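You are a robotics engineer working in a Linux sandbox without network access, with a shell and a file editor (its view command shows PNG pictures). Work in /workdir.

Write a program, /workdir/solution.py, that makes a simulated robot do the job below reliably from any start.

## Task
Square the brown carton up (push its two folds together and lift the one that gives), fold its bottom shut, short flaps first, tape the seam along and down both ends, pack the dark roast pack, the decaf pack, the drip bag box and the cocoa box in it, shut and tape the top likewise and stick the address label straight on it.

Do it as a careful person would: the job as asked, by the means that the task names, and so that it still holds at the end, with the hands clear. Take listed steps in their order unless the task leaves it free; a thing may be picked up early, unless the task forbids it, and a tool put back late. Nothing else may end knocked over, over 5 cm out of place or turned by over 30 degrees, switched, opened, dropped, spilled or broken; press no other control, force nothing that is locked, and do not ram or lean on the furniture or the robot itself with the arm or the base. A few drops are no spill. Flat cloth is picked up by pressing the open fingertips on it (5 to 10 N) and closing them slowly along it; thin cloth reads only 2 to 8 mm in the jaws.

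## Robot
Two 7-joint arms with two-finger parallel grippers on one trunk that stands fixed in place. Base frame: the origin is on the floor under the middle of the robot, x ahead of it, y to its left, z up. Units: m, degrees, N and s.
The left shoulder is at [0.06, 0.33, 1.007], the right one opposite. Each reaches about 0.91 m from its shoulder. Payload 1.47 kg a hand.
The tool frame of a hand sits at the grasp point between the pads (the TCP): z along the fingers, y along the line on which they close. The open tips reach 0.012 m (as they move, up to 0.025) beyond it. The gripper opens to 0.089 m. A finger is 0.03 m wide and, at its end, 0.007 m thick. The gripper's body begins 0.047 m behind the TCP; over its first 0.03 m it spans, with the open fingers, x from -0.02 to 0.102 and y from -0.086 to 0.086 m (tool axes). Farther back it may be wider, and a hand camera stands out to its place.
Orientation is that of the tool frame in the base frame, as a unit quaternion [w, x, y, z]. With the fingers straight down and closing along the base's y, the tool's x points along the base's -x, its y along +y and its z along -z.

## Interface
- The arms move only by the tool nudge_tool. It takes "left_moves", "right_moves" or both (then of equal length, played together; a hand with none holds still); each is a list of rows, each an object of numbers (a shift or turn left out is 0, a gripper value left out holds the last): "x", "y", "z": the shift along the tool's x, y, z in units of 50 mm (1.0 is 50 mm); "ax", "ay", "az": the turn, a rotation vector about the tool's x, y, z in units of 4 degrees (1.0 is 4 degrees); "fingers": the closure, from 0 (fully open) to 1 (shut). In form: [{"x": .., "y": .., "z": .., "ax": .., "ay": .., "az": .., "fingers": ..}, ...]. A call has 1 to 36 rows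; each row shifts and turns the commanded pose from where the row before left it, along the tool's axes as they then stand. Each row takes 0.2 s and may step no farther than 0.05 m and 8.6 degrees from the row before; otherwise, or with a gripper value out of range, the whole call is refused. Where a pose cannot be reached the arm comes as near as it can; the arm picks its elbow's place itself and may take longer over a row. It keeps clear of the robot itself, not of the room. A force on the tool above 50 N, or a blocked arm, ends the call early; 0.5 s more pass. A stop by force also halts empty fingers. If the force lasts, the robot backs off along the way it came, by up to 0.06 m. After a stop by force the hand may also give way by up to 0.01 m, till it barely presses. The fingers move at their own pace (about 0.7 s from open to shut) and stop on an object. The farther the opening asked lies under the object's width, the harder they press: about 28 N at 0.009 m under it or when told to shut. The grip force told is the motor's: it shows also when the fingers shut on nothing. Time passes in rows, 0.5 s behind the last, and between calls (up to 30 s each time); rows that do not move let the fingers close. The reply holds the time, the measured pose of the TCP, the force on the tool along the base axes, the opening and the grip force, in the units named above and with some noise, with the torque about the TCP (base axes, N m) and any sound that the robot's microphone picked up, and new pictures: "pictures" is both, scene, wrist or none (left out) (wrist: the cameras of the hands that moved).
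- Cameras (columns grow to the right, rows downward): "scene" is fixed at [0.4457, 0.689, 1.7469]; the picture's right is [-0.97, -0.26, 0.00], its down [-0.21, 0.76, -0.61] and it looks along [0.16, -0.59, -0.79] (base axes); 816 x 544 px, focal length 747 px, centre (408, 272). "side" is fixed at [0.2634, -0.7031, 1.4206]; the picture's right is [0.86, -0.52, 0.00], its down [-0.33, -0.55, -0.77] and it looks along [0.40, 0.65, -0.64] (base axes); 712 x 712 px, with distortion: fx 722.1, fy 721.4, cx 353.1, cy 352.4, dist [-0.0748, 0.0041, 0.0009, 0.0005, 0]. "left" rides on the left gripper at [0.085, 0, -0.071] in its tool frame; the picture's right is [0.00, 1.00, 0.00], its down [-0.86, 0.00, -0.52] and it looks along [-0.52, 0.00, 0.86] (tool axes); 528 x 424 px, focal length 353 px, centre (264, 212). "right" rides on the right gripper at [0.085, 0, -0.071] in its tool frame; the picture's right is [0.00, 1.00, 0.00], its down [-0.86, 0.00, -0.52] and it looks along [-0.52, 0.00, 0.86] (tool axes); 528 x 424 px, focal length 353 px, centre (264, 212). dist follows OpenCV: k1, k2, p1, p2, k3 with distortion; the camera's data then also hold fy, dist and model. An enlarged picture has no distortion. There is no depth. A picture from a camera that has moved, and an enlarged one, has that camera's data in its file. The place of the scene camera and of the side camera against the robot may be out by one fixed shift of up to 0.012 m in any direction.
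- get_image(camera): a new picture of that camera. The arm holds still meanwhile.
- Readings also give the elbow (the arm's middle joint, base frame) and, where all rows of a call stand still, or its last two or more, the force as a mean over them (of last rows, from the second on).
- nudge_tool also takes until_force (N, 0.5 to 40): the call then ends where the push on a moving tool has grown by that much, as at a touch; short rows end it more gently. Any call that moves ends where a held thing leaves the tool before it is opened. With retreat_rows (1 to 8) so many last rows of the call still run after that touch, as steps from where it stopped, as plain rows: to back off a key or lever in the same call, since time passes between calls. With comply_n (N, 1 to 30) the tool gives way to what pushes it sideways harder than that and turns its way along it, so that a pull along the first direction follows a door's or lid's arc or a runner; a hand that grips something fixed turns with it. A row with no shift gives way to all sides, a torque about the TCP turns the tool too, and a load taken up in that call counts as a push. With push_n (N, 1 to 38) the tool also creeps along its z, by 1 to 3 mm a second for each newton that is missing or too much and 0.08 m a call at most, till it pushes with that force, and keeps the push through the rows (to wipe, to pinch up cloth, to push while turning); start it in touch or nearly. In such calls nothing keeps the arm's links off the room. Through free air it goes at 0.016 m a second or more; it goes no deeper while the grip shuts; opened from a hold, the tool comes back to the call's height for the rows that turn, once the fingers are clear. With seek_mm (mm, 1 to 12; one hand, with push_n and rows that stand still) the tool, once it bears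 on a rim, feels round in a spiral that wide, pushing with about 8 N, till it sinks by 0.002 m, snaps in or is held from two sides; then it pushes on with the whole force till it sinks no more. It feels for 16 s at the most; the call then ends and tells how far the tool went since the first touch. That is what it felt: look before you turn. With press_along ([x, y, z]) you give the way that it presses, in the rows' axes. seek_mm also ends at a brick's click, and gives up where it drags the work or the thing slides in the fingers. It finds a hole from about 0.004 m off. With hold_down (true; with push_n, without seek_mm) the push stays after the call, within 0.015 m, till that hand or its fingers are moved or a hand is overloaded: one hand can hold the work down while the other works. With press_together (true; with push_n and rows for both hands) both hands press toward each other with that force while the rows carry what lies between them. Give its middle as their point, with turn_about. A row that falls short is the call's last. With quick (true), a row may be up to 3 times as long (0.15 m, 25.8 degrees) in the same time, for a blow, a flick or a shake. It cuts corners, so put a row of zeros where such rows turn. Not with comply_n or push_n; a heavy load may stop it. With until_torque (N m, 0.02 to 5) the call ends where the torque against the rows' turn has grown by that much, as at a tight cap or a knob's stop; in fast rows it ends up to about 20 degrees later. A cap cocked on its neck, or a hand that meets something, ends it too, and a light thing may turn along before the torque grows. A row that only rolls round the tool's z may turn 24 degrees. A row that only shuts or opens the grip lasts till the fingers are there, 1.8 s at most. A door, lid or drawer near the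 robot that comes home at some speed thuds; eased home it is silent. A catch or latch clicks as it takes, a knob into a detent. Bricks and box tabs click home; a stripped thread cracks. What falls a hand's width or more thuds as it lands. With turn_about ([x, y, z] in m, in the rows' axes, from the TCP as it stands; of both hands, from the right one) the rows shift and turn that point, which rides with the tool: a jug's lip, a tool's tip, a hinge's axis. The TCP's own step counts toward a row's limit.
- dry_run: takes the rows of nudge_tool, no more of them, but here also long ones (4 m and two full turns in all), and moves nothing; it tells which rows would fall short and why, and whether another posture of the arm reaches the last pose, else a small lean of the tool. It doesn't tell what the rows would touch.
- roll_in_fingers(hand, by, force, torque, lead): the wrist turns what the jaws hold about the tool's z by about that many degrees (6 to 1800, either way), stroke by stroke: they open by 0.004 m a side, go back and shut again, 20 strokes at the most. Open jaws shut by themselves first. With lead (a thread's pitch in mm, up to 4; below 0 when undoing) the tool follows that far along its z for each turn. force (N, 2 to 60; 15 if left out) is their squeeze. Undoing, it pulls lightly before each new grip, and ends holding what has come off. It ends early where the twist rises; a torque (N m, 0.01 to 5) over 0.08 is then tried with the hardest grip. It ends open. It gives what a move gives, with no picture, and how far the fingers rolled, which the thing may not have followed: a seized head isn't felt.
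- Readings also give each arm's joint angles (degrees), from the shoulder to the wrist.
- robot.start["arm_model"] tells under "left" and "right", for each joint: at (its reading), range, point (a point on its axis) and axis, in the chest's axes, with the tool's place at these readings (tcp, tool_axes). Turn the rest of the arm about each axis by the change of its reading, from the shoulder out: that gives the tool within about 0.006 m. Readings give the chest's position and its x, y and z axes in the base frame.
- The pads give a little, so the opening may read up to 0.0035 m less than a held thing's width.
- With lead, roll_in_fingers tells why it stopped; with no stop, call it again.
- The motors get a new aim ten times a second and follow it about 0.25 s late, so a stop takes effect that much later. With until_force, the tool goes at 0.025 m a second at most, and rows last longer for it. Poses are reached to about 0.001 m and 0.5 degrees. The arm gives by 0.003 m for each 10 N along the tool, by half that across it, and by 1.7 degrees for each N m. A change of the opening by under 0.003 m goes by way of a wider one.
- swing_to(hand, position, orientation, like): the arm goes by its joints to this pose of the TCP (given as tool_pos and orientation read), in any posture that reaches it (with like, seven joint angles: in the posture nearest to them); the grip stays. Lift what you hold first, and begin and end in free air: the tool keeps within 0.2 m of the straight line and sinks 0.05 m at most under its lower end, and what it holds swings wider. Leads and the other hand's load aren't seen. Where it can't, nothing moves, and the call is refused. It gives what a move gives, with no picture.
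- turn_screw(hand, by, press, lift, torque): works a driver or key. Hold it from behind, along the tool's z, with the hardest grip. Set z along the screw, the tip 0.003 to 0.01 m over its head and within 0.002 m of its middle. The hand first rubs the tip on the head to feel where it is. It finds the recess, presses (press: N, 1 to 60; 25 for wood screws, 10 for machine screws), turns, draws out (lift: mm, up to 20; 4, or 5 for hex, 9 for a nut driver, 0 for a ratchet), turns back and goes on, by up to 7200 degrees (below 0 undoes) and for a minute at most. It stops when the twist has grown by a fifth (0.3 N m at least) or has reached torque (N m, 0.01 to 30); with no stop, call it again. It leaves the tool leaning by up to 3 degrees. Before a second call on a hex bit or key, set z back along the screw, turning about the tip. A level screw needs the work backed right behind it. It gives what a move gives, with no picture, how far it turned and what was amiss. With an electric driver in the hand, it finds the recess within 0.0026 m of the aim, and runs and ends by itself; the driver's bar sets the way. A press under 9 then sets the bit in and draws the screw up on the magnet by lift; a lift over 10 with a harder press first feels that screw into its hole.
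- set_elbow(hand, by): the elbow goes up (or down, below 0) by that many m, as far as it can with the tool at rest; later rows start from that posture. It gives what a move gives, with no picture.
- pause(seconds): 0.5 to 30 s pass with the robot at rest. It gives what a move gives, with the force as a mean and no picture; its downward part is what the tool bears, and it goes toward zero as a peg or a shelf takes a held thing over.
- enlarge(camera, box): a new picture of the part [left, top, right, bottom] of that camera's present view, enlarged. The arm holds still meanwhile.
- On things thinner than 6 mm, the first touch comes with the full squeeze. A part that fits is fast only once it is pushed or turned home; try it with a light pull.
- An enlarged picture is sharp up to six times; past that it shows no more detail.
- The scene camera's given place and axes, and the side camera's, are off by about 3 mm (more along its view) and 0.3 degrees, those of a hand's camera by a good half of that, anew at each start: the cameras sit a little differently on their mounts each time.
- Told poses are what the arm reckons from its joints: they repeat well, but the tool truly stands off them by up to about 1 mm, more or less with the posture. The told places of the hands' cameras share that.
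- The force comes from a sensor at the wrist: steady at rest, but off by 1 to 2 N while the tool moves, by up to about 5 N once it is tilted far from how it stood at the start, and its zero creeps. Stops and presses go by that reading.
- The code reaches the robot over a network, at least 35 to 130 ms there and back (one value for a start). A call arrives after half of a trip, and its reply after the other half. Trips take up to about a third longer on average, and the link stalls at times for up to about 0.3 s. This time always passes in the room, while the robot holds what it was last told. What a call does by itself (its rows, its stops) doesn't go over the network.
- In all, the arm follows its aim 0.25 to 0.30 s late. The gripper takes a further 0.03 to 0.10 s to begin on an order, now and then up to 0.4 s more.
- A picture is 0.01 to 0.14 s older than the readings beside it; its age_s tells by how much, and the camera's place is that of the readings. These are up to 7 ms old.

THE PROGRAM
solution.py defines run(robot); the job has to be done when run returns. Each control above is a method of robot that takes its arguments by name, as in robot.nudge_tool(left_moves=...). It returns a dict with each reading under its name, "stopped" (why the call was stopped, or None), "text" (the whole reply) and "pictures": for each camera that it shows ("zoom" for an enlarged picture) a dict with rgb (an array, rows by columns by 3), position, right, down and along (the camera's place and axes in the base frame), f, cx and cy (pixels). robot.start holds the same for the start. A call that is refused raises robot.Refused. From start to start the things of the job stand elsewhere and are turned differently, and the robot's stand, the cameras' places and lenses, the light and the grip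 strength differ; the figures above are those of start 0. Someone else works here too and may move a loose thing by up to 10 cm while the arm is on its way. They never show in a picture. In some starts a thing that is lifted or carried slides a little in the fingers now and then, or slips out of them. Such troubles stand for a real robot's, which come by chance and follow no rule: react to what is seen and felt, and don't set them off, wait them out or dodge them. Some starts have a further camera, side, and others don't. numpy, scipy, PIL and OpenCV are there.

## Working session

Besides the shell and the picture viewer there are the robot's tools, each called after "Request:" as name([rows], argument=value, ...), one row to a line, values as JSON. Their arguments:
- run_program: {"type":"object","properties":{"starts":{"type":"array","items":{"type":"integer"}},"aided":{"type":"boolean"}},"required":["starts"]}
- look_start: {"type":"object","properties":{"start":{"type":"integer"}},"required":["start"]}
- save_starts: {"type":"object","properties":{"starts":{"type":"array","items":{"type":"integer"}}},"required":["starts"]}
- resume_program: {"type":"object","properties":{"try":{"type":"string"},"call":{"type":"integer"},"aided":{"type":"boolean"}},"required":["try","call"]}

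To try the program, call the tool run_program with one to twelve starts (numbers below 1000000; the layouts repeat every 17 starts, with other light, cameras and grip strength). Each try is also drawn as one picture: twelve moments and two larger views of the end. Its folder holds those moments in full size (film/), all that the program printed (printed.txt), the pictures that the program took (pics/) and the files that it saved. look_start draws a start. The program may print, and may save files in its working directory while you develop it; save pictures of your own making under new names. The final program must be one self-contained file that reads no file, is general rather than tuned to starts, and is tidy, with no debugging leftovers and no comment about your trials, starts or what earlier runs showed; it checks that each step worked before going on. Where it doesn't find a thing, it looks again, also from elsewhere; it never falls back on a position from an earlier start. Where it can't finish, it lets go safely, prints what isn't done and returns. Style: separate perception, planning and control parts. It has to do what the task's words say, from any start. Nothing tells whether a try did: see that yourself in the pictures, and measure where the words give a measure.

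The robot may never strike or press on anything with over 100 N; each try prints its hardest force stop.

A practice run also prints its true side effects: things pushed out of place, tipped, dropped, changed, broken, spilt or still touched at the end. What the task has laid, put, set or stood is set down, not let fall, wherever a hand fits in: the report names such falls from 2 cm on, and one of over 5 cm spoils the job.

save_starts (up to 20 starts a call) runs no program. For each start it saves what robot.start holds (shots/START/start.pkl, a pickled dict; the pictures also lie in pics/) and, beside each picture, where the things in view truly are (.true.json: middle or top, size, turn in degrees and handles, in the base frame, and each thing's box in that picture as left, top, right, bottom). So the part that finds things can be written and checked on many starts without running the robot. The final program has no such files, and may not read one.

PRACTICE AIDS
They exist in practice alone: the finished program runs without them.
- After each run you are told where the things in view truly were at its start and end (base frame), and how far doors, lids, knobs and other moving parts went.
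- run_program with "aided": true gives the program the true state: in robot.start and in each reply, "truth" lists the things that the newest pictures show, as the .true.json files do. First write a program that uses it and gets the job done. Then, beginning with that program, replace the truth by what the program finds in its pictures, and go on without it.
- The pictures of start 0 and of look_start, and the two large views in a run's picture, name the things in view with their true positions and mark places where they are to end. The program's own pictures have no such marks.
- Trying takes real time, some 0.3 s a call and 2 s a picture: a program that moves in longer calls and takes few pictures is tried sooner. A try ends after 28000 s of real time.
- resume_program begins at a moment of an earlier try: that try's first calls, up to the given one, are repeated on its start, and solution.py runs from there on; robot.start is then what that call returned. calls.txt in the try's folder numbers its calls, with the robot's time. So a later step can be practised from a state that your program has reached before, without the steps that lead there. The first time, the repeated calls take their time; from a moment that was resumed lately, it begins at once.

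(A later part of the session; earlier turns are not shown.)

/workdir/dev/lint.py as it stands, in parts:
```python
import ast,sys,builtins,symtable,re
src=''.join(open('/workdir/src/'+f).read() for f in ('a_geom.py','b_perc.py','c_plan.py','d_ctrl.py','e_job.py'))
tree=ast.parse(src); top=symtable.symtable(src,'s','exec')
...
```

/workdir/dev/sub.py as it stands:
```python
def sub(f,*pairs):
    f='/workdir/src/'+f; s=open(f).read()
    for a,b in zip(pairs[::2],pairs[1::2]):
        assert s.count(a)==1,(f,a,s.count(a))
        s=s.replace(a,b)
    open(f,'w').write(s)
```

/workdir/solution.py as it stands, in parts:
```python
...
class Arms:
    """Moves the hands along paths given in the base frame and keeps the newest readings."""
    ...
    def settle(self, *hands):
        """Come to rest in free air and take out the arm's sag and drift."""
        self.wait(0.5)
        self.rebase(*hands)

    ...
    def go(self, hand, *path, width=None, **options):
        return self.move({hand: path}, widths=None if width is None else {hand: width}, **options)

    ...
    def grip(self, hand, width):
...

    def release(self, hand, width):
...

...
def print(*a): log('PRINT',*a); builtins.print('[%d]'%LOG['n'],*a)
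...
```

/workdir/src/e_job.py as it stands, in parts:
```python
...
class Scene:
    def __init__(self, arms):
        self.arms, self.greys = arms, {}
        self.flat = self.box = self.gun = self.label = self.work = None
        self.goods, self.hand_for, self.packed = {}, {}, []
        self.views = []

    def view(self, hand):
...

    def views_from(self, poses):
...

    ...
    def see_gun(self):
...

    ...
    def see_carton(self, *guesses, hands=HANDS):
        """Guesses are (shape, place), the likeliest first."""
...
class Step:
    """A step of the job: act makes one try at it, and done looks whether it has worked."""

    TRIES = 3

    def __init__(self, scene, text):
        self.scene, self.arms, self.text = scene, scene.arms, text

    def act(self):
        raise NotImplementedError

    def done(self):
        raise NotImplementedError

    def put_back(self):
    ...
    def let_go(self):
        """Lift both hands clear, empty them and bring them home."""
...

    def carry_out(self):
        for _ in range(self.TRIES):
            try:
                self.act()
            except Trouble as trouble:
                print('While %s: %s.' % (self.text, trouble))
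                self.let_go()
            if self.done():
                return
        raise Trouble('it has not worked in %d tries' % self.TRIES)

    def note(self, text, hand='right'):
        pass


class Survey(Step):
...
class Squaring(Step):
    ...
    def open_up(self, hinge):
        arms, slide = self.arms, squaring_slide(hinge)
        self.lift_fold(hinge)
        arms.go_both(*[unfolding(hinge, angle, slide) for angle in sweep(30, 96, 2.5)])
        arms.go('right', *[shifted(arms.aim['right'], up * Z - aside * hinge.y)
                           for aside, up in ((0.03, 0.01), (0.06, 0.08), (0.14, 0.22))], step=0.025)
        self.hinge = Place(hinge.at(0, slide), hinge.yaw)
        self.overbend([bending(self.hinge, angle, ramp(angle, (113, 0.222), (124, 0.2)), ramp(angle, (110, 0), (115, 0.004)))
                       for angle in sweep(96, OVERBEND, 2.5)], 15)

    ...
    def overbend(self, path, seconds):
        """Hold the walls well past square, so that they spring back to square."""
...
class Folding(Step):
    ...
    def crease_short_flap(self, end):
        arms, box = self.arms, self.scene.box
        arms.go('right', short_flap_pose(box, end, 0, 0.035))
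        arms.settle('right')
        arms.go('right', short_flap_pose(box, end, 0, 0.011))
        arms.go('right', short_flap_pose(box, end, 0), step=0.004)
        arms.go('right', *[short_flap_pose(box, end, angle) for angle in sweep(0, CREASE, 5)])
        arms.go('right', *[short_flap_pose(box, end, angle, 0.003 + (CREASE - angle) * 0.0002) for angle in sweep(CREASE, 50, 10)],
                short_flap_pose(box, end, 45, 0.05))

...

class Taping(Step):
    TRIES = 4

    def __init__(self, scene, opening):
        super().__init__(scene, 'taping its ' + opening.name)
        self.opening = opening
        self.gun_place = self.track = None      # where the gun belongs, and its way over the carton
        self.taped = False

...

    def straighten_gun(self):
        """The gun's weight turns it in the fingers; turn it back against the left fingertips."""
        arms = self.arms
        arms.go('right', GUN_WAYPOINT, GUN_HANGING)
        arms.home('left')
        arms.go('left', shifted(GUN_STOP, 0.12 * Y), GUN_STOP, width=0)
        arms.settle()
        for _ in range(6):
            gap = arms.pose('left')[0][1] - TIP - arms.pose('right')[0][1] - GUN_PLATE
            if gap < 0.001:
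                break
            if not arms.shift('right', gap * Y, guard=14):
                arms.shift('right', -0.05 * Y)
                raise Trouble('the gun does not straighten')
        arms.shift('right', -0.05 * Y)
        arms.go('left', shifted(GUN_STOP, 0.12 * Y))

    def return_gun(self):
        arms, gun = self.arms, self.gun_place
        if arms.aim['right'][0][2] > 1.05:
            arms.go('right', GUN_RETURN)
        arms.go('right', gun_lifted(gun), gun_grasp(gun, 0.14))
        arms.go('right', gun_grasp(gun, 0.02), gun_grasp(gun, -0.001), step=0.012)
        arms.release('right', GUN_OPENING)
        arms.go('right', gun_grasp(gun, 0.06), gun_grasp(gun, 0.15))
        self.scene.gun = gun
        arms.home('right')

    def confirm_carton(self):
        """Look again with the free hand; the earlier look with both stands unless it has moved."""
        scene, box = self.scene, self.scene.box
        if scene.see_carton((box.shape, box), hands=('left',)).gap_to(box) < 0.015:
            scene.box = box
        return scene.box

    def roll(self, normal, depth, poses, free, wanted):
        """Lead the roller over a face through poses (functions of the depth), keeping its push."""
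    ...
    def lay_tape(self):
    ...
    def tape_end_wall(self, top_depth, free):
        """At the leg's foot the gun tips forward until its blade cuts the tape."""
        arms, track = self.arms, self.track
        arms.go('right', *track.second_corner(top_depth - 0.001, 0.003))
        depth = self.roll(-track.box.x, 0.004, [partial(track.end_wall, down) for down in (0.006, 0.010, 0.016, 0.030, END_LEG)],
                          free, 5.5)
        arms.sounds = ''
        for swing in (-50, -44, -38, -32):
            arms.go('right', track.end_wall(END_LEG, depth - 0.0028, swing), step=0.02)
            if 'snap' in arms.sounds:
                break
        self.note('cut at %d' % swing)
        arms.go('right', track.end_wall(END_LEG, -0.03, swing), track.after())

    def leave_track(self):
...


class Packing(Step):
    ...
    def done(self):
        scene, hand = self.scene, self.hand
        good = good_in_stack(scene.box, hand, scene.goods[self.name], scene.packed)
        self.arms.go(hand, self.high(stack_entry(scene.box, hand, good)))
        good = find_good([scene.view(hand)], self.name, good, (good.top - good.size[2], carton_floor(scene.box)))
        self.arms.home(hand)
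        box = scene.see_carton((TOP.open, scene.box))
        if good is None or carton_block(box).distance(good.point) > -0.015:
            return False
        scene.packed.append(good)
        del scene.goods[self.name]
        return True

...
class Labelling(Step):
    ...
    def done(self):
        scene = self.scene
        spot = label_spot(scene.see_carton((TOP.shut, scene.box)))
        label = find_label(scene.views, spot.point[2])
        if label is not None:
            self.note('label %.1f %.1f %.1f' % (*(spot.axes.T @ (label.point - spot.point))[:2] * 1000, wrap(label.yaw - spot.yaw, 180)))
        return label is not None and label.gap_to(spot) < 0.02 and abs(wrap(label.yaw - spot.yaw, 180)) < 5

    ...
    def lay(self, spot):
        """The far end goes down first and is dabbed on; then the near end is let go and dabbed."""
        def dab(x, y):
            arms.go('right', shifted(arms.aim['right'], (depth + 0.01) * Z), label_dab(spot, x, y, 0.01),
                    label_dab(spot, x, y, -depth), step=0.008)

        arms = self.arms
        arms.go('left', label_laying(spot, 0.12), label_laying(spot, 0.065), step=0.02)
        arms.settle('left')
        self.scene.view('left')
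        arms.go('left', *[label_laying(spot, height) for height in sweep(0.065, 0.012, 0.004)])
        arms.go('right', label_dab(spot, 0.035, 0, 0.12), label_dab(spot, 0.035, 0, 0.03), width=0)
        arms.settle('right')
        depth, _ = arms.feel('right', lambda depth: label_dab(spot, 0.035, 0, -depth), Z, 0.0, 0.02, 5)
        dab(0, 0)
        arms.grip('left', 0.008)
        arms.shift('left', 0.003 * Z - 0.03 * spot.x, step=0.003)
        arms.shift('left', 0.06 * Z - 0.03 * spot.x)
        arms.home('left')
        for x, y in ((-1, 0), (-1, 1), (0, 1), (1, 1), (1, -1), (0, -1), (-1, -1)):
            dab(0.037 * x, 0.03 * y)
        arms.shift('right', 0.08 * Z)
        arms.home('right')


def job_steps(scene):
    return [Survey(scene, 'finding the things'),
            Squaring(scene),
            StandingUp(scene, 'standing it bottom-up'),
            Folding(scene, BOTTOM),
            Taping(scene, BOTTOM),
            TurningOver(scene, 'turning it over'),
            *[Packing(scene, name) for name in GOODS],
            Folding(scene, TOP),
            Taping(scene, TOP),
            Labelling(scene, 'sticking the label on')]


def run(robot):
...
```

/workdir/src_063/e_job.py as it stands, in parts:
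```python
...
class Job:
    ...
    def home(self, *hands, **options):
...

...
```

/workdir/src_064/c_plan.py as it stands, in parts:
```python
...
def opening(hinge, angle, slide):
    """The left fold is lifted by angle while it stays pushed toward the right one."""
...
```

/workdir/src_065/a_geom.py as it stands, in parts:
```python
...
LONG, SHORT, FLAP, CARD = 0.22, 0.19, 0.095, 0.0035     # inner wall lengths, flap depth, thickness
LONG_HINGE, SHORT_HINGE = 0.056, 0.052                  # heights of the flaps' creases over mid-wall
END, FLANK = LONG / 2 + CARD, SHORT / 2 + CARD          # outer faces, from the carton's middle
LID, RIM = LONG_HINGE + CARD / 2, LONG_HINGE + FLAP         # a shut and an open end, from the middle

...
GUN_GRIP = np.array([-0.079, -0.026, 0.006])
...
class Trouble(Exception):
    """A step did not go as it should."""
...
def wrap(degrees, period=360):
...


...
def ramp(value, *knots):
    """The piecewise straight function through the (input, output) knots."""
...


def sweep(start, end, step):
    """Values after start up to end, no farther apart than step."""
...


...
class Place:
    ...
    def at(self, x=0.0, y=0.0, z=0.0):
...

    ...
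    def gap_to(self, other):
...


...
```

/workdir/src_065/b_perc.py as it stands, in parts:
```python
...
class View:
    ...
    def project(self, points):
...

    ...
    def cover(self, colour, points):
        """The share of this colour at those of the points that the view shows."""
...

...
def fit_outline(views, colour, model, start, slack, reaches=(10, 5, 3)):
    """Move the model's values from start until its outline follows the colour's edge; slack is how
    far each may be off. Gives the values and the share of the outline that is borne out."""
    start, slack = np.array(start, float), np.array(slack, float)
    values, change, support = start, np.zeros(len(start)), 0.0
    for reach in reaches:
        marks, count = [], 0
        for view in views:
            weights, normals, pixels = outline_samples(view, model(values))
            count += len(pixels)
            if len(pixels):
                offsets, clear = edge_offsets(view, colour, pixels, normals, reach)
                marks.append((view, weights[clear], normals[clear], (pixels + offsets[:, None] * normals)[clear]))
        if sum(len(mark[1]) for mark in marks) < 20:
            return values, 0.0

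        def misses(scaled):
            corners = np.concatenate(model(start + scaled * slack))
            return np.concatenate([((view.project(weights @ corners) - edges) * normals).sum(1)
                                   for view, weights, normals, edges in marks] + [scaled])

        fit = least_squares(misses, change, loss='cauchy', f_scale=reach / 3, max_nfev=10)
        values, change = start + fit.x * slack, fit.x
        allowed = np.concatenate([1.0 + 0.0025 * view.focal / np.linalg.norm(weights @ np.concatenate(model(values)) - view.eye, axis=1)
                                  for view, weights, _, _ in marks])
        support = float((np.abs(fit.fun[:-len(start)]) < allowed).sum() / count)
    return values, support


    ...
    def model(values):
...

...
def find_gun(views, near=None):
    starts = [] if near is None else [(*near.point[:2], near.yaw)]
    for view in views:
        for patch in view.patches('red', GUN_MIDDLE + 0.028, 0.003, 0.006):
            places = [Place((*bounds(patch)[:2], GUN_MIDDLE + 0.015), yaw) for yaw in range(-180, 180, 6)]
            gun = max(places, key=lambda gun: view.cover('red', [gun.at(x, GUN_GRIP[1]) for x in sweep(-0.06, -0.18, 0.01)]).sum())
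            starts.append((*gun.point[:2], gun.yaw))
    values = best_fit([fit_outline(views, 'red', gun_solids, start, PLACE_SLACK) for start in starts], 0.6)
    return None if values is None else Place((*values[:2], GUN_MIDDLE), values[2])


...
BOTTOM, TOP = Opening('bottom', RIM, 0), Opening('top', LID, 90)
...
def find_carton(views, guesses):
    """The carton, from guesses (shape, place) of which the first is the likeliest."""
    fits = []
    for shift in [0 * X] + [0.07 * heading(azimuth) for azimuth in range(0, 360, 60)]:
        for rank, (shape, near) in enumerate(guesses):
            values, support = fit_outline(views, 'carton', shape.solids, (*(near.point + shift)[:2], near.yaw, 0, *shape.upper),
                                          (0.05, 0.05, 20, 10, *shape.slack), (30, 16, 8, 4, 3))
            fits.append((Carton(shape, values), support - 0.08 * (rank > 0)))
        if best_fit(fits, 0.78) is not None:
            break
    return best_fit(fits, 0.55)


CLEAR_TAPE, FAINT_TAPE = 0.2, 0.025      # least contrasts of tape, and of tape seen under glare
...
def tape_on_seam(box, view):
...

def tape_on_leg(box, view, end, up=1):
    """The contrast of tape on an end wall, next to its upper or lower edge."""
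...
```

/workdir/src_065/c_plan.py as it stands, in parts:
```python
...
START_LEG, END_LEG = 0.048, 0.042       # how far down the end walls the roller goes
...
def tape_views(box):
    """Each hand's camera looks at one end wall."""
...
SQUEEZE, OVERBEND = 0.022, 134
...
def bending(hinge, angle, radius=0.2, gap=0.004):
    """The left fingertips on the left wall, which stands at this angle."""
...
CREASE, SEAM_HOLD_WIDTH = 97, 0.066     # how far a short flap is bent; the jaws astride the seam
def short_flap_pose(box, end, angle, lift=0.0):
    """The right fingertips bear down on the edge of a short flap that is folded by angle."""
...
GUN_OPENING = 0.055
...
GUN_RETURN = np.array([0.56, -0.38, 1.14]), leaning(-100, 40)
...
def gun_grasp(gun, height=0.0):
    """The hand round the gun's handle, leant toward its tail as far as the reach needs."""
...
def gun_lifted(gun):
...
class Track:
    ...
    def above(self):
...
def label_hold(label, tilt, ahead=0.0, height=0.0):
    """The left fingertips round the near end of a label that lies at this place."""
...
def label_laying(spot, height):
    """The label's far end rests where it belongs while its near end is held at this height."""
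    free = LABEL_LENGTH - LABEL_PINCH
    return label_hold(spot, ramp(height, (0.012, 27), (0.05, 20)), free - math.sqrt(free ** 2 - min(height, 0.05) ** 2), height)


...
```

```bash
cd /workdir; cat src/d_ctrl.py src/dev.py src/x11.py
```

```text
# ----------------------------------------------------------------------------------------------
# Control
# ----------------------------------------------------------------------------------------------
STIFFNESS = 1150.0      # N/m, of a hand that is aimed into something firm


class Arms:
    """Moves the hands along paths given in the base frame and keeps the newest readings."""

    def __init__(self, robot):
        self.robot, self.readings, self.sounds = robot, robot.start, ''
        self.aim = {hand: self.pose(hand) for hand in HANDS}
        self.carrying = dict.fromkeys(HANDS, False)

    def pose(self, hand):
        w, x, y, z = self.readings[hand + '_orientation']
        return np.array(self.readings[hand + '_tool_pos']), Rotation.from_quat([x, y, z, w]).as_matrix()

    def force(self, hand):
        return np.array(self.readings[hand + '_wrist_force'])

    def squeeze(self, along):
        """The mean push on the two hands from something between them, with the sensors' offsets."""
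        return (self.force('left') - self.force('right')) @ along / 2

    def width(self, hand):
        return self.readings[hand + '_width']

    def rebase(self, *hands):
        """Count further moves from the measured pose."""
        for hand in hands or HANDS:
            self.aim[hand] = self.pose(hand)

    def settle(self, *hands):
        """Come to rest in free air and take out the arm's sag and drift."""
        self.wait(0.5)
        self.rebase(*hands)

    def _call(self, control, **arguments):
        try:
            self.readings = getattr(self.robot, control)(**arguments)
        except self.robot.Refused as refusal:
            raise Trouble('the robot refused a move: %s' % refusal) from refusal
        self.sounds += ' %s' % self.readings.get('heard', '')
        return self.readings

    def _cut_up(self, paths, step, turn):
        """The paths in equal numbers of poses that are each one row apart."""
        poses = {hand: [self.aim[hand]] for hand in paths}
        for goals in zip(*paths.values()):
            legs = {hand: (*poses[hand][-1], goal[0] - poses[hand][-1][0],
                           Rotation.from_matrix(poses[hand][-1][1].T @ goal[1]).as_rotvec())
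                    for hand, goal in zip(paths, goals)}
            count = max(max(np.linalg.norm(shift) / step, math.degrees(np.linalg.norm(spin)) / turn)
                        for _, _, shift, spin in legs.values())
            for hand, (point, axes, shift, spin) in legs.items():
                poses[hand] += [(point + t * shift, axes @ Rotation.from_rotvec(t * spin).as_matrix())
                                for t in sweep(0, 1, 1 / max(count - 1e-3, 1))]
        return {hand: poses[hand][1:] for hand in paths}

    @staticmethod
    def _row(before, after):
        shift = before[1].T @ (after[0] - before[0]) / 0.05
        spin = np.degrees(Rotation.from_matrix(before[1].T @ after[1]).as_rotvec()) / 4
        return dict(zip(('x', 'y', 'z', 'ax', 'ay', 'az'), map(float, (*shift, *spin))))

    def move(self, paths, step=0.04, turn=8.0, widths=None, guard=None):
        """Play paths ({hand: [pose, ...]}) together. With guard, stop and return False where the
        push grows by that force."""
        poses = self._cut_up(paths, step, turn)
        widths = widths or {}
        while any(poses.values()):
            call = {} if guard is None else {'until_force': guard}
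            for hand, path in poses.items():
                rows = [self._row(*pair) for pair in zip([self.aim[hand]] + path, path[:36])]
                if hand in widths:
                    rows[0]['fingers'] = closure(widths[hand])
                call[hand + '_moves'] = rows
            stopped = self._call('nudge_tool', **call)['stopped'] or ''
            if any('out of reach' in key for key in self.readings):
                self.rebase(*poses)
                raise OutOfReach('a pose is out of reach')
            if not stopped:
                self.aim.update({hand: path[:36][-1] for hand, path in poses.items()})
                poses = {hand: path[36:] for hand, path in poses.items()}
                continue
            aims = dict(self.aim)
            self.rebase()
            if 'left the tool' in stopped:
                poses = self._cut_up(self._rest(stopped, poses, aims), step, turn)
            elif guard is not None and 'limit' not in stopped and 'blocked' not in stopped:
                return False
            else:
                raise Trouble('the arm was ' + stopped.split(';')[0])
        return True

    def _rest(self, stopped, poses, aims):
        """A call has stopped because something has left a hand. Where the hand only pressed on it,
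        gives the paths to go on with; a stop also slackens the other hand, which is aimed anew."""
        row, hand = re.search(r'row (\d+) \((\w+) hand', stopped).groups()
        if self.carrying[hand]:
            self.carrying[hand] = False
            raise Trouble('it has slipped out of the fingers')
        count = max(map(len, poses.values()))
        return {hand: poses.get(hand, [aims[hand]] * count)[min(int(row), count - 1):] for hand in HANDS}

    def go(self, hand, *path, width=None, **options):
        return self.move({hand: path}, widths=None if width is None else {hand: width}, **options)

    def go_both(self, *path, **options):
        """Like go, for a path of {hand: pose}."""
        return self.move({hand: [poses[hand] for poses in path] for hand in path[0]}, **options)

    def shift(self, hand, shift, **options):
        return self.go(hand, shifted(self.aim[hand], shift), **options)

    def feel(self, hand, pose_at, normal, depth, deepest, force):
        """Go to ever deeper poses until a face pushes back; gives that depth and the push."""
        free = self.force(hand)
        while depth <= deepest:
            self.go(hand, pose_at(depth), step=0.005)
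            push = (self.force(hand) - free) @ normal
            if push > force:
                return depth, push
            depth += 0.003
        raise Trouble('the %s hand has met nothing' % hand)

    def slide(self, hand, press, shift):
        """Draw a thing over the table with the shut fingertips, which touch its top at press."""
        self.go(hand, raised(hand, press, 1.02), shifted(press, 0.03 * Z), width=0)
        self.settle(hand)
        depth, push = self.feel(hand, lambda depth: shifted(press, -depth * Z), Z, -0.002, 0.02, 2.0)
        bearing = shifted(press, -(depth + (6.5 - push) / STIFFNESS) * Z)
        self.go(hand, bearing, bearing, shifted(bearing, shift), step=0.008)
        self.go(hand, shifted(press, shift + 0.012 * Z), step=0.008)
        self.go(hand, raised(hand, shifted(press, shift), 1.02))

    def set_elbow(self, hand, height):
        self._call('set_elbow', hand=hand, by=float(height - self.readings[hand + '_elbow'][2]))
        self.rebase(hand)

    def grip(self, hand, width):
        self._call('nudge_tool', **{hand + '_moves': [{'fingers': closure(width)}]})
        return self.width(hand)

    def release(self, hand, width):
        self.carrying[hand] = False
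        self.grip(hand, width)

    def wait(self, seconds):
        self._call('pause', seconds=seconds)

    def swing(self, hand, pose, angles):
        """Go through free air to a pose, in the posture nearest to these joint angles."""
        x, y, z, w = map(float, Rotation.from_matrix(pose[1]).as_quat())
        self._call('swing_to', hand=hand, position=pose[0].tolist(), orientation=[w, x, y, z], like=angles)
        self.rebase(hand)

    def home(self, *hands):
        """Bring the hands from free air to their ready poses, and unwind the arms there."""
        with suppress(OutOfReach):
            self.go_both({hand: ready_pose(hand) for hand in hands or HANDS})
        for hand in hands or HANDS:
            self.rebase(hand)
            if np.abs(np.subtract(self.readings[hand + '_joint angles'], READY_POSTURE)).max() > 25:
                self.swing(hand, ready_pose(hand), READY_POSTURE)

    def picture(self, camera):
        try:
            return self.robot.get_image(camera=camera)['pictures'][camera]
        except self.robot.Refused as refusal:
            raise Trouble('there is no picture: %s' % refusal) from refusal


# ---- development overlay
import time,builtins,pickle,traceback
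_LOGF=open('log.txt','w')
def log(*a): builtins.print(*a,file=_LOGF,flush=True)
def print(*a): log('PRINT',*a); builtins.print('[%d]'%LOG['n'],*a)
np.set_printoptions(precision=4, suppress=True, linewidth=200)
def fm(v,n): return '['+' '.join('%.*f'%(n,x) for x in v)+']'
T={}; LOG={'t0':time.time(),'n':0}
WATCH=list(GOODS)+['red tape gun','address label']
def _note(r):
    for t in r.get('truth',[]) or []:
        n=t['name'].replace('brown carton ',''); old=T.get(n); T[n]=dict(t,clock=LOG['n'])
        if old and n in WATCH and np.linalg.norm(np.subtract(t['centre'],old['centre']))>0.002:
            log('      MOVED',n,fm(np.array(old['centre'])*1000,0),'->',fm(np.array(t['centre'])*1000,0),'yaw %.0f tilt %.0f'%(t['yaw'],t['tilt']),'since',old['clock'])
def cstate():
    if 'brown carton' not in T: return ''
    c=T['brown carton']
    return 'C%s y%.0f t%.0f '%(fm(np.array(c['centre'])*1000,0),c['yaw'],c['tilt'])+' '.join('%s=%.0f'%(''.join(w[0] for w in n.replace('back','k').split()[:2]),t['now']) for n,t in sorted(T.items()) if 'now' in t and n not in('left wall','back wall') and abs(t['now'])>2)
_call0=Arms._call
def _call(s,control,**a):
    r=_call0(s,control,**a); LOG['n']+=1; LOG['clock']=r['clock']
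    hs=[h for h in HANDS if h+'_moves' in a or a.get('hand')==h]
    odd=' '.join('%s'%str(r[k])[:110] for k in r if 'reach' in k or k in('heard','stopped') and r[k])
    log('%d t%.1f/%.0f '%(LOG['n'],r['clock'],time.time()-LOG['t0'])+' | '.join('%s%s F%s w%.0f q%s'%(h[0],fm(s.pose(h)[0]*1000,0),fm(s.force(h),1),s.width(h)*1000,fm(r[h+'_joint angles'],0)) for h in hs),('!! '+odd) if odd else '')
    _note(r); c=cstate()
    if c!=LOG.get('c'): log('      ',c); LOG['c']=c
    return r
Arms._call=_call
def _pic(s,camera):
    r=s.robot.get_image(camera=camera); LOG['n']+=1; log(LOG['n'],'t%.1f/%.0f'%(s.readings['clock'],time.time()-LOG['t0']),'pic',camera,LOG.get('tag')); _note(r); log('      ',cstate()); p=r['pictures'][camera]
    pickle.dump(dict(p,rgb=cv2.imencode('.png',np.ascontiguousarray(p['rgb']))[1],tag=LOG.get('tag'),camera=camera,truth=r.get('truth'),T=dict(T),clock=s.readings['clock'],width=s.readings.get(camera+'_width'),pose=s.pose(camera) if camera in HANDS else None),open('d_%03d_%s.pkl'%(LOG['n'],camera),'wb'))
    return p
Arms.picture=_pic
def _n(s,t,h='right'):
    a=s.arms; p,R=a.pose(h); q,Q=a.aim[h]
    log('      #',t,'dev',fm(Q.T@(p-q)*1000,1),fm(np.degrees(Rotation.from_matrix(Q.T@R).as_rotvec()),1),'tq',fm(R.T@a.readings[h+'_wrist_torque'],2),'el',fm(a.readings[h+'_elbow'],2))
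Step.note=_n
def fresh(n,k=4): return n in T and T[n]['clock']>=LOG['n']-k
def true_carton(guess,shape):
    c=T['brown carton']; ang=[T[n]['now'] if n!='back wall' else 180-T[n]['now'] for n in('left wall','right wall','back wall') if fresh(n)]
    skew=(ang[0]-90) if ang else 0
    if shape is TUBE:
        yaw=wrap(c['yaw']+90,180); b=Place(np.array(c['centre'])-0.0968*heading(yaw+90),yaw,-90); b.point[2]=TABLE+END; b.skew=skew; return b
    yaw=WORK_YAW+wrap(c['yaw']-WORK_YAW,180); p=Place(c['centre'],yaw)
    if fresh('back wall'): m=(np.array(c['centre'])+np.array(T['back wall']['centre']))/2
    else: m=min((p.at(0,s*0.0968,0) for s in(-1,1)),key=lambda q:np.linalg.norm((q-guess.point)[:2]))
    m[2]=shape.middle; b=Place(m,yaw); b.skew=skew; return b
_find_carton=find_carton; _best_fit=best_fit
def best_fit(fits,least):
    LOG['sup']=max([f[1] for f in fits],default=0); return _best_fit(fits,least)
def shape_name(shape): return 'TUBE' if shape is TUBE else next(o.name+'.'+n for o in(BOTTOM,TOP) for n,v in vars(o).items() if v is shape)
def find_carton(views,guesses):
    b=_find_carton(views,guesses)
    if b is None: print('   NO FIT',shape_name(guesses[0][0]),'sup %.2f'%LOG['sup']); return b
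    if 'brown carton' not in T:
        log('   fit',shape_name(b.shape),fm(b.point*1000,0),'%.1f skew %.1f'%(b.yaw,b.skew),fm(b.flaps.values(),0),'sup %.2f'%LOG['sup']); return b
    t=true_carton(b,b.shape); e=t.axes.T@(b.point-t.point)*1000; ey=wrap(b.yaw-t.yaw,180)
    log('   fit err',shape_name(b.shape),fm(e,1),'%.1f'%ey,'skew %.1f/%.1f'%(b.skew,t.skew),fm(b.flaps.values(),0),'sup %.2f'%LOG['sup'])
    if np.linalg.norm(e)>6 or abs(ey)>3: print('   BAD FIT',shape_name(b.shape),fm(e,1),'%.1f'%ey,'sup %.2f'%LOG['sup'])
    return b
def _tagged(name,tag):
    f=getattr(Scene,name)
    def g(s,*a,**k):
        old=LOG.get('tag'); LOG['tag']=tag(*a); log('   >',LOG['tag'])
        try: r=f(s,*a,**k)
        finally: LOG['tag']=old
        if isinstance(r,Place): log('   <',fm(r.point*1000,0),'%.1f'%r.yaw,'skew %.1f'%getattr(r,'skew',0))
        return r
    setattr(Scene,name,g)
_tagged('see_good',lambda n:'good '+n); _tagged('see_gun',lambda:'gun'); _tagged('see_label',lambda:'label'); _tagged('see_flat',lambda:'flat'); _tagged('see_carton',lambda *g:'carton '+shape_name(g[0][0]))
_carry0=Step.carry_out
def _carry(s):
    LOG['tag']=s.text; log('=== STEP',s.text,'call',LOG['n']); d0=s.done
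    def done():
        r=d0(); log('   done?',r)
        if not r: print('   not done:',s.text)
        return r
    s.done=done
    return _carry0(s)
Step.carry_out=_carry
_let_go0=Step.let_go
def _let_go(s):
    s.arms.picture('scene'); return _let_go0(s)
Step.let_go=_let_go
_run0=run
def whole(robot):
    _note(robot.start); _run0(robot); print('t%.0f wall %.0f'%(LOG.get('clock',0),time.time()-LOG['t0']))
def run(robot): whole(robot)
```

```bash
cd /workdir/src && cat ../dev/sub.py && python3 - <<'EOF'
import re
s=open('e_job.py').read()
s=s.replace("""
    def note(self, text, hand='right'):
        pass
""","")
s=s.replace("""        if label is not None:
            self.note('label""","""        label is None or self.note('label""")
s=re.sub(r"^(\s+)((label is None or )?self\.note\(.*)$",r"\1#N \2",s,flags=re.M)
s=s.replace("        scene.view(hand)\n        clear","        clear").replace("        self.scene.view('left')\n        arms.go","        arms.go")
open('e_job.py','w').write(s)
EOF
cat > mk.sh <<'EOF'
#!/bin/bash
# usage: mk.sh [experiment.py]   (lines marked '#N ' are dev-only notes)
cd /workdir/src
if [ -n "$1" ]; then cat a_geom.py b_perc.py c_plan.py d_ctrl.py e_job.py dev.py $1 | sed 's/^\( *\)#N /\1/' > ../solution.py
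else cat a_geom.py b_perc.py c_plan.py d_ctrl.py e_job.py | sed '/^ *#N /d' > ../solution.py; fi
python3 -c "import ast;ast.parse(open('/workdir/solution.py').read())"
EOF
grep -n '#N' e_job.py; ./mk.sh; cd ..; python3 dev/lint.py; ls /workdir | head -40
```

```text
def sub(f,*pairs):
    f='/workdir/src/'+f; s=open(f).read()
    for a,b in zip(pairs[::2],pairs[1::2]):
        assert s.count(a)==1,(f,a,s.count(a))
        s=s.replace(a,b)
    open(f,'w').write(s)
181:        #N self.note('squeeze %.1f' % (arms.squeeze(hinge.y) - free))
185:        #N self.note('squeeze2 %.1f' % (arms.squeeze(hinge.y) - free))
346:            #N self.note('tape %.2f %.2f %.2f' % (tape_on_seam(box, near), tape_on_leg(box, near, -1), tape_on_leg(box, far, 1)))
419:            #N self.note('push %.1f drag %.1f depth %.1f' % (force @ normal, force @ np.cross(self.track.box.y, normal), depth * 1000))
452:        #N self.note('early %.1f' % ((push / STIFFNESS - depth) * 1000))
479:        #N self.note('cut at %d' % swing)
596:        #N label is None or self.note('label %.1f %.1f %.1f' % (*(spot.axes.T @ (label.point - spot.point))[:2] * 1000, wrap(label.yaw - spot.yaw, 180)))
unused local outline in _past_fingers
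unused local side in _past_fingers
unused local corners in misses
unused local views in find_block
unused local colour in find_block
unused local model in find_block
unused local flat in flat_solids
unused local size in find_good
unused local bonus in find_good
unused local patch in find_gun
unused local gun in lambda
unused local axis in raised
unused local hand in lifting_clear
unused local hands in table_views
unused local aside in table_views
unused local start in stand_up_path
unused local end in stand_up_path
unused local gun in gun_grasp
unused local grasp in gun_grasp
UNDEFINED self in top
UNDEFINED depth in top
unused local self in first_corner
unused local wall_depth in first_corner
unused local top_depth in first_corner
unused local self in second_corner
unused local top_depth in second_corner
unused local wall_depth in second_corner
unused local obstacles in find_slide
unused local self in _cut_up
unused local point in _cut_up
unused local axes in _cut_up
unused local aims in _rest
unused local row in _rest
unused local count in _rest
unused local near in lies_flat
unused local middle in see_carton
unused local but in solids
unused local self in act
unused local self in done
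unused local self in put_back
unused local gap in follow
unused local gap in act
unused local track in tape_seam
unused globals ['run']
unused attrs ['z']
foreign attrs ['CHAIN_APPROX_SIMPLE', 'COLOR_RGB2HSV', 'GaussianBlur', 'INTER_LINEAR', 'MORPH_CLOSE', 'MORPH_OPEN', 'RETR_EXTERNAL', 'Refused', 'T', 'abs', 'append', 'arange', 'argmax', 'argmin', 'array', 'as_matrix', 'as_quat', 'as_rotvec', 'asarray', 'astype', 'atan2', 'ceil', 'clip', 'column_stack', 'concatenate', 'contourArea', 'convexHull', 'cos', 'cross', 'cumsum', 'cvtColor', 'degrees', 'extend', 'fillConvexPoly', 'findContours', 'float32', 'from_matrix', 'from_quat', 'from_rotvec', 'fromkeys', 'fun', 'get', 'get_image', 'groups', 'hypot', 'int32', 'interp', 'items', 'join', 'linalg', 'linspace', 'log', 'max', 'maximum', 'mean', 'median', 'meshgrid', 'min', 'minAreaRect', 'minimum', 'morphologyEx', 'norm', 'ones', 'pop', 'ptp', 'radians', 'remap', 'remove', 'reshape', 'search', 'sign', 'sin', 'split', 'sqrt', 'stack', 'start', 'subtract', 'sum', 'tile', 'tolist', 'uint8', 'update', 'values', 'zeros']
long lines [315, 392, 456, 985, 1474, 1509, 1582, 1635, 1759] lines 1822
dev
pics
runs
shots
solution.py
src
src_063
src_064
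src_065
start0
v
```

```bash
cd /workdir && cat > /tmp/p.py <<'EOF'
from sub import sub
s=open('/workdir/src/e_job.py').read()
a=s.index('class Taping(Step):'); b=s.index('    def straighten_gun(self):')
s=s[:a]+'''class GunStep(Step):
    """A step in which the right hand carries the tape gun."""

    def put_back(self):
        self.return_gun()

    def take_gun(self):
        arms, scene = self.arms, self.scene
        gun = scene.see_gun()
        arms.go('right', gun_grasp(gun, 0.15), gun_grasp(gun, 0.07), width=GUN_OPENING)
        arms.settle('right')
        near = find_gun([scene.view('right')], gun)
        if near is None or near.gap_to(gun) > 0.012:
            raise Trouble('the gun is no longer where it was')
        scene.gun_place = scene.gun_place or gun
        if not arms.go('right', gun_grasp(gun), guard=12) or not 0.017 < arms.grip('right', 0) < 0.027:
            arms.grip('right', GUN_OPENING)
            raise Trouble('the fingers have missed the handle')
        arms.carrying['right'] = True
        arms.go('right', gun_grasp(gun, 0.02), gun_lifted(gun), step=0.02)

    def return_gun(self):
        arms, gun = self.arms, self.scene.gun_place
        if arms.aim['right'][0][2] > 1.05:
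            arms.go('right', GUN_RETURN)
        arms.go('right', gun_lifted(gun), gun_grasp(gun, 0.14))
        arms.go('right', gun_grasp(gun, 0.02), gun_grasp(gun, -0.001), step=0.012)
        arms.release('right', GUN_OPENING)
        arms.go('right', gun_grasp(gun, 0.06), gun_grasp(gun, 0.15))
        self.scene.gun = gun
        arms.home('right')


class Tidying(GunStep):
    """Sees that the gun lies where it belongs, and carries it there if it does not."""

    NEEDED = False

    def __init__(self, scene):
        super().__init__(scene, 'putting the tape gun back')
        self.astray = False

    def act(self):
        if self.astray:
            self.take_gun()
            self.return_gun()

    def done(self):
        scene = self.scene
        gun, place = scene.see_gun(), scene.gun_place
        self.arms.home()
        self.astray = gun.gap_to(place) > 0.03 or abs(wrap(gun.yaw - place.yaw)) > 18
        if not self.astray:
            scene.gun_place = None
        return not self.astray


class Taping(GunStep):
    TRIES = 4

    def __init__(self, scene, opening):
        super().__init__(scene, 'taping its ' + opening.name)
        self.opening, self.track = opening, None

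    def act(self):
        self.take_gun()
        self.straighten_gun()
        self.lay_tape()
        self.return_gun()

    def done(self):
        scene, self.track = self.scene, None
        box = scene.see_carton((self.opening.shut, scene.box))
        if tape_on_seam(box, scene.views[0]) < CLEAR_TAPE:
            scene.see_carton((self.opening.folded, box))
            return False
        near, far = scene.views_from(tape_views(box))
        #N self.note('tape %.2f %.2f %.2f' % (tape_on_seam(box, near), tape_on_leg(box, near, -1), tape_on_leg(box, far, 1)))
        self.arms.home()
        return tape_on_leg(box, near, -1) > CLEAR_TAPE and tape_on_leg(box, far, 1) > FAINT_TAPE

    def put_back(self):
        self.arms.home('left')
        if self.track is not None:
            self.arms.go('right', self.track.above())
            self.leave_track()
        self.return_gun()

'''+s[b:]
a=s.index('    def return_gun(self):', s.index('def straighten_gun')); b=s.index('    def confirm_carton')
s=s[:a]+s[b:]
open('/workdir/src/e_job.py','w').write(s)
sub('e_job.py',
"        self.flat = self.box = self.gun = self.label = self.work = None\n",
"        self.flat = self.box = self.gun = self.label = None\n        self.work = self.gun_place = None       # where the carton is worked on, and where the gun belongs\n",
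'''    TRIES = 3

    def __init__(self, scene, text):''','''    TRIES = 3
    NEEDED = True       # the later steps depend on it

    def __init__(self, scene, text):''',
"            Taping(scene, BOTTOM),\n","            Taping(scene, BOTTOM),\n            Tidying(scene),\n",
"            Taping(scene, TOP),\n","            Taping(scene, TOP),\n            Tidying(scene),\n",
"""        arms.go('right', *[short_flap_pose(box, end, angle, 0.003 + (CREASE - angle) * 0.0002) for angle in sweep(CREASE, 50, 10)],
                short_flap_pose(box, end, 45, 0.05))""",
"""        arms.go('right', *[short_flap_pose(box, end, angle, 0.003 + (CREASE - angle) * 0.0002)
                           for angle in sweep(CREASE, 50, 10)], short_flap_pose(box, end, 45, 0.05))""",
"""        self.overbend([bending(self.hinge, angle, ramp(angle, (113, 0.222), (124, 0.2)), ramp(angle, (110, 0), (115, 0.004)))
                       for angle in sweep(96, OVERBEND, 2.5)], 15)""",
"""        self.overbend([bending(self.hinge, angle, ramp(angle, (113, 0.222), (124, 0.2)),
                               ramp(angle, (110, 0), (115, 0.004))) for angle in sweep(96, OVERBEND, 2.5)], 15)""",
"""        depth = self.roll(-track.box.x, 0.004, [partial(track.end_wall, down) for down in (0.006, 0.010, 0.016, 0.030, END_LEG)],
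                          free, 5.5)""",
"""        leg = [partial(track.end_wall, down) for down in (0.006, 0.010, 0.016, 0.030, END_LEG)]
        depth = self.roll(-track.box.x, 0.004, leg, free, 5.5)""")
s=open('/workdir/src/e_job.py').read()
a=s.index('def run(robot):')
s=s[:a]+'''def run(robot):
    steps, undone = job_steps(Scene(Arms(robot))), []
    while steps:
        step = steps.pop(0)
        try:
            step.carry_out()
        except Trouble as trouble:
            print('Gave up %s: %s.' % (step.text, trouble))
            undone.append(step)
            if not step.give_up() or step.NEEDED:
                break
    if undone:
        print('Not done: %s.' % '; '.join(step.text for step in undone + steps))
    else:
        print('The carton is packed, taped and labelled.')
'''
open('/workdir/src/e_job.py','w').write(s)
sub('e_job.py','''    def carry_out(self):''','''    def give_up(self):
        """Let go; tells whether the hands have come clear."""
        try:
            self.let_go()
        except Trouble as trouble:
            print('The hands stay where they are: %s.' % trouble)
            return False
        return True

    def carry_out(self):''')
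sub('b_perc.py',
"""        allowed = np.concatenate([1.0 + 0.0025 * view.focal / np.linalg.norm(weights @ np.concatenate(model(values)) - view.eye, axis=1)
                                  for view, weights, _, _ in marks])""",
"""        corners = np.concatenate(model(values))
        allowed = np.concatenate([1.0 + 0.0025 * view.focal / np.linalg.norm(weights @ corners - view.eye, axis=1)
                                  for view, weights, _, _ in marks])""",
"""            corners = np.concatenate(model(start + scaled * slack))
            return np.concatenate([((view.project(weights @ corners) - edges) * normals).sum(1)""",
"""            moved = np.concatenate(model(start + scaled * slack))
            return np.concatenate([((view.project(weights @ moved) - edges) * normals).sum(1)""",
"""            gun = max(places, key=lambda gun: view.cover('red', [gun.at(x, GUN_GRIP[1]) for x in sweep(-0.06, -0.18, 0.01)]).sum())""",
"""            handles = [[place.at(x, GUN_GRIP[1]) for x in sweep(-0.06, -0.18, 0.01)] for place in places]
            gun = places[np.argmax([view.cover('red', handle).sum() for handle in handles])]""",
"""            values, support = fit_outline(views, 'carton', shape.solids, (*(near.point + shift)[:2], near.yaw, 0, *shape.upper),
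                                          (0.05, 0.05, 20, 10, *shape.slack), (30, 16, 8, 4, 3))""",
"""            start, slack = (*(near.point + shift)[:2], near.yaw, 0, *shape.upper), (0.05, 0.05, 20, 10, *shape.slack)
            values, support = fit_outline(views, 'carton', shape.solids, start, slack, (30, 16, 8, 4, 3))""")
sub('c_plan.py',
"""    return label_hold(spot, ramp(height, (0.012, 27), (0.05, 20)), free - math.sqrt(free ** 2 - min(height, 0.05) ** 2), height)""",
"""    ahead = free - math.sqrt(free ** 2 - min(height, 0.05) ** 2)
    return label_hold(spot, ramp(height, (0.012, 27), (0.05, 20)), ahead, height)""")
sub('a_geom.py',"LID, RIM = LONG_HINGE + CARD / 2, LONG_HINGE + FLAP         # a shut","LID, RIM = LONG_HINGE + CARD / 2, LONG_HINGE + FLAP     # a shut")
EOF
PYTHONPATH=dev python3 /tmp/p.py && src/mk.sh && python3 dev/lint.py | grep -v 'unused local\|foreign'; awk 'length>122 {print FILENAME":"FNR": "length}' solution.py; grep -n "note\|#N" solution.py; python3 -c "
import importlib.util as u; s=u.spec_from_file_location('s','/workdir/solution.py'); m=u.module_from_spec(s); s.loader.exec_module(m); print('ok')"; head -20 dev/t_things.py
```

```text
UNDEFINED self in top
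UNDEFINED depth in top
unused globals ['run']
unused attrs ['z']
long lines [1619, 1796] lines 1862
solution.py:843: 124
solution.py:1648: 123
solution.py:1794: 125
ok
exec(open('/workdir/dev/pt.py').read())
E={}; t0=time.time()
for r,D in run_views('060_*'):
    T=D[-1]['T']; add=lambda k,e:E.setdefault(k,[]).append((r[-2:],e))
    V=[d['view'] for d in D[:2]]; c=T['brown carton']
    add('flat',err(find_flat(V),Place(np.array(c['centre'])+0.095*heading(c['yaw']),c['yaw']+90)))
    L=Place(T['address label']['centre'],T['address label']['yaw']+90)
    add('label far',err(find_label(V),L)); add('gun far',err(find_gun(V),tgun(T),360))
    for n in GOODS: add('far '+n,err(find_good(V,n),Place(T[n]['centre'],T[n]['yaw'])))
    for d in D:
        k,_,n=d['tag'].partition(' '); V=[d['view']]
        if k in('good','hover'): add(d['tag'],err(find_good(V,n,Block.standing(np.array(T[n]['centre'])+(.003,-.002,0),T[n]['yaw']+2,GOODS[n]) if k=='hover' else None),Place(T[n]['centre'],T[n]['yaw'])))
        if k=='label': add(k,err(find_label(V),L))
        if k=='gun': add(k,err(find_gun(V),tgun(T),360))
        if k=='gunhover': add(k,err(find_gun(V,tgun(T)),tgun(T),360))
report(E); print(time.time()-t0)
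```

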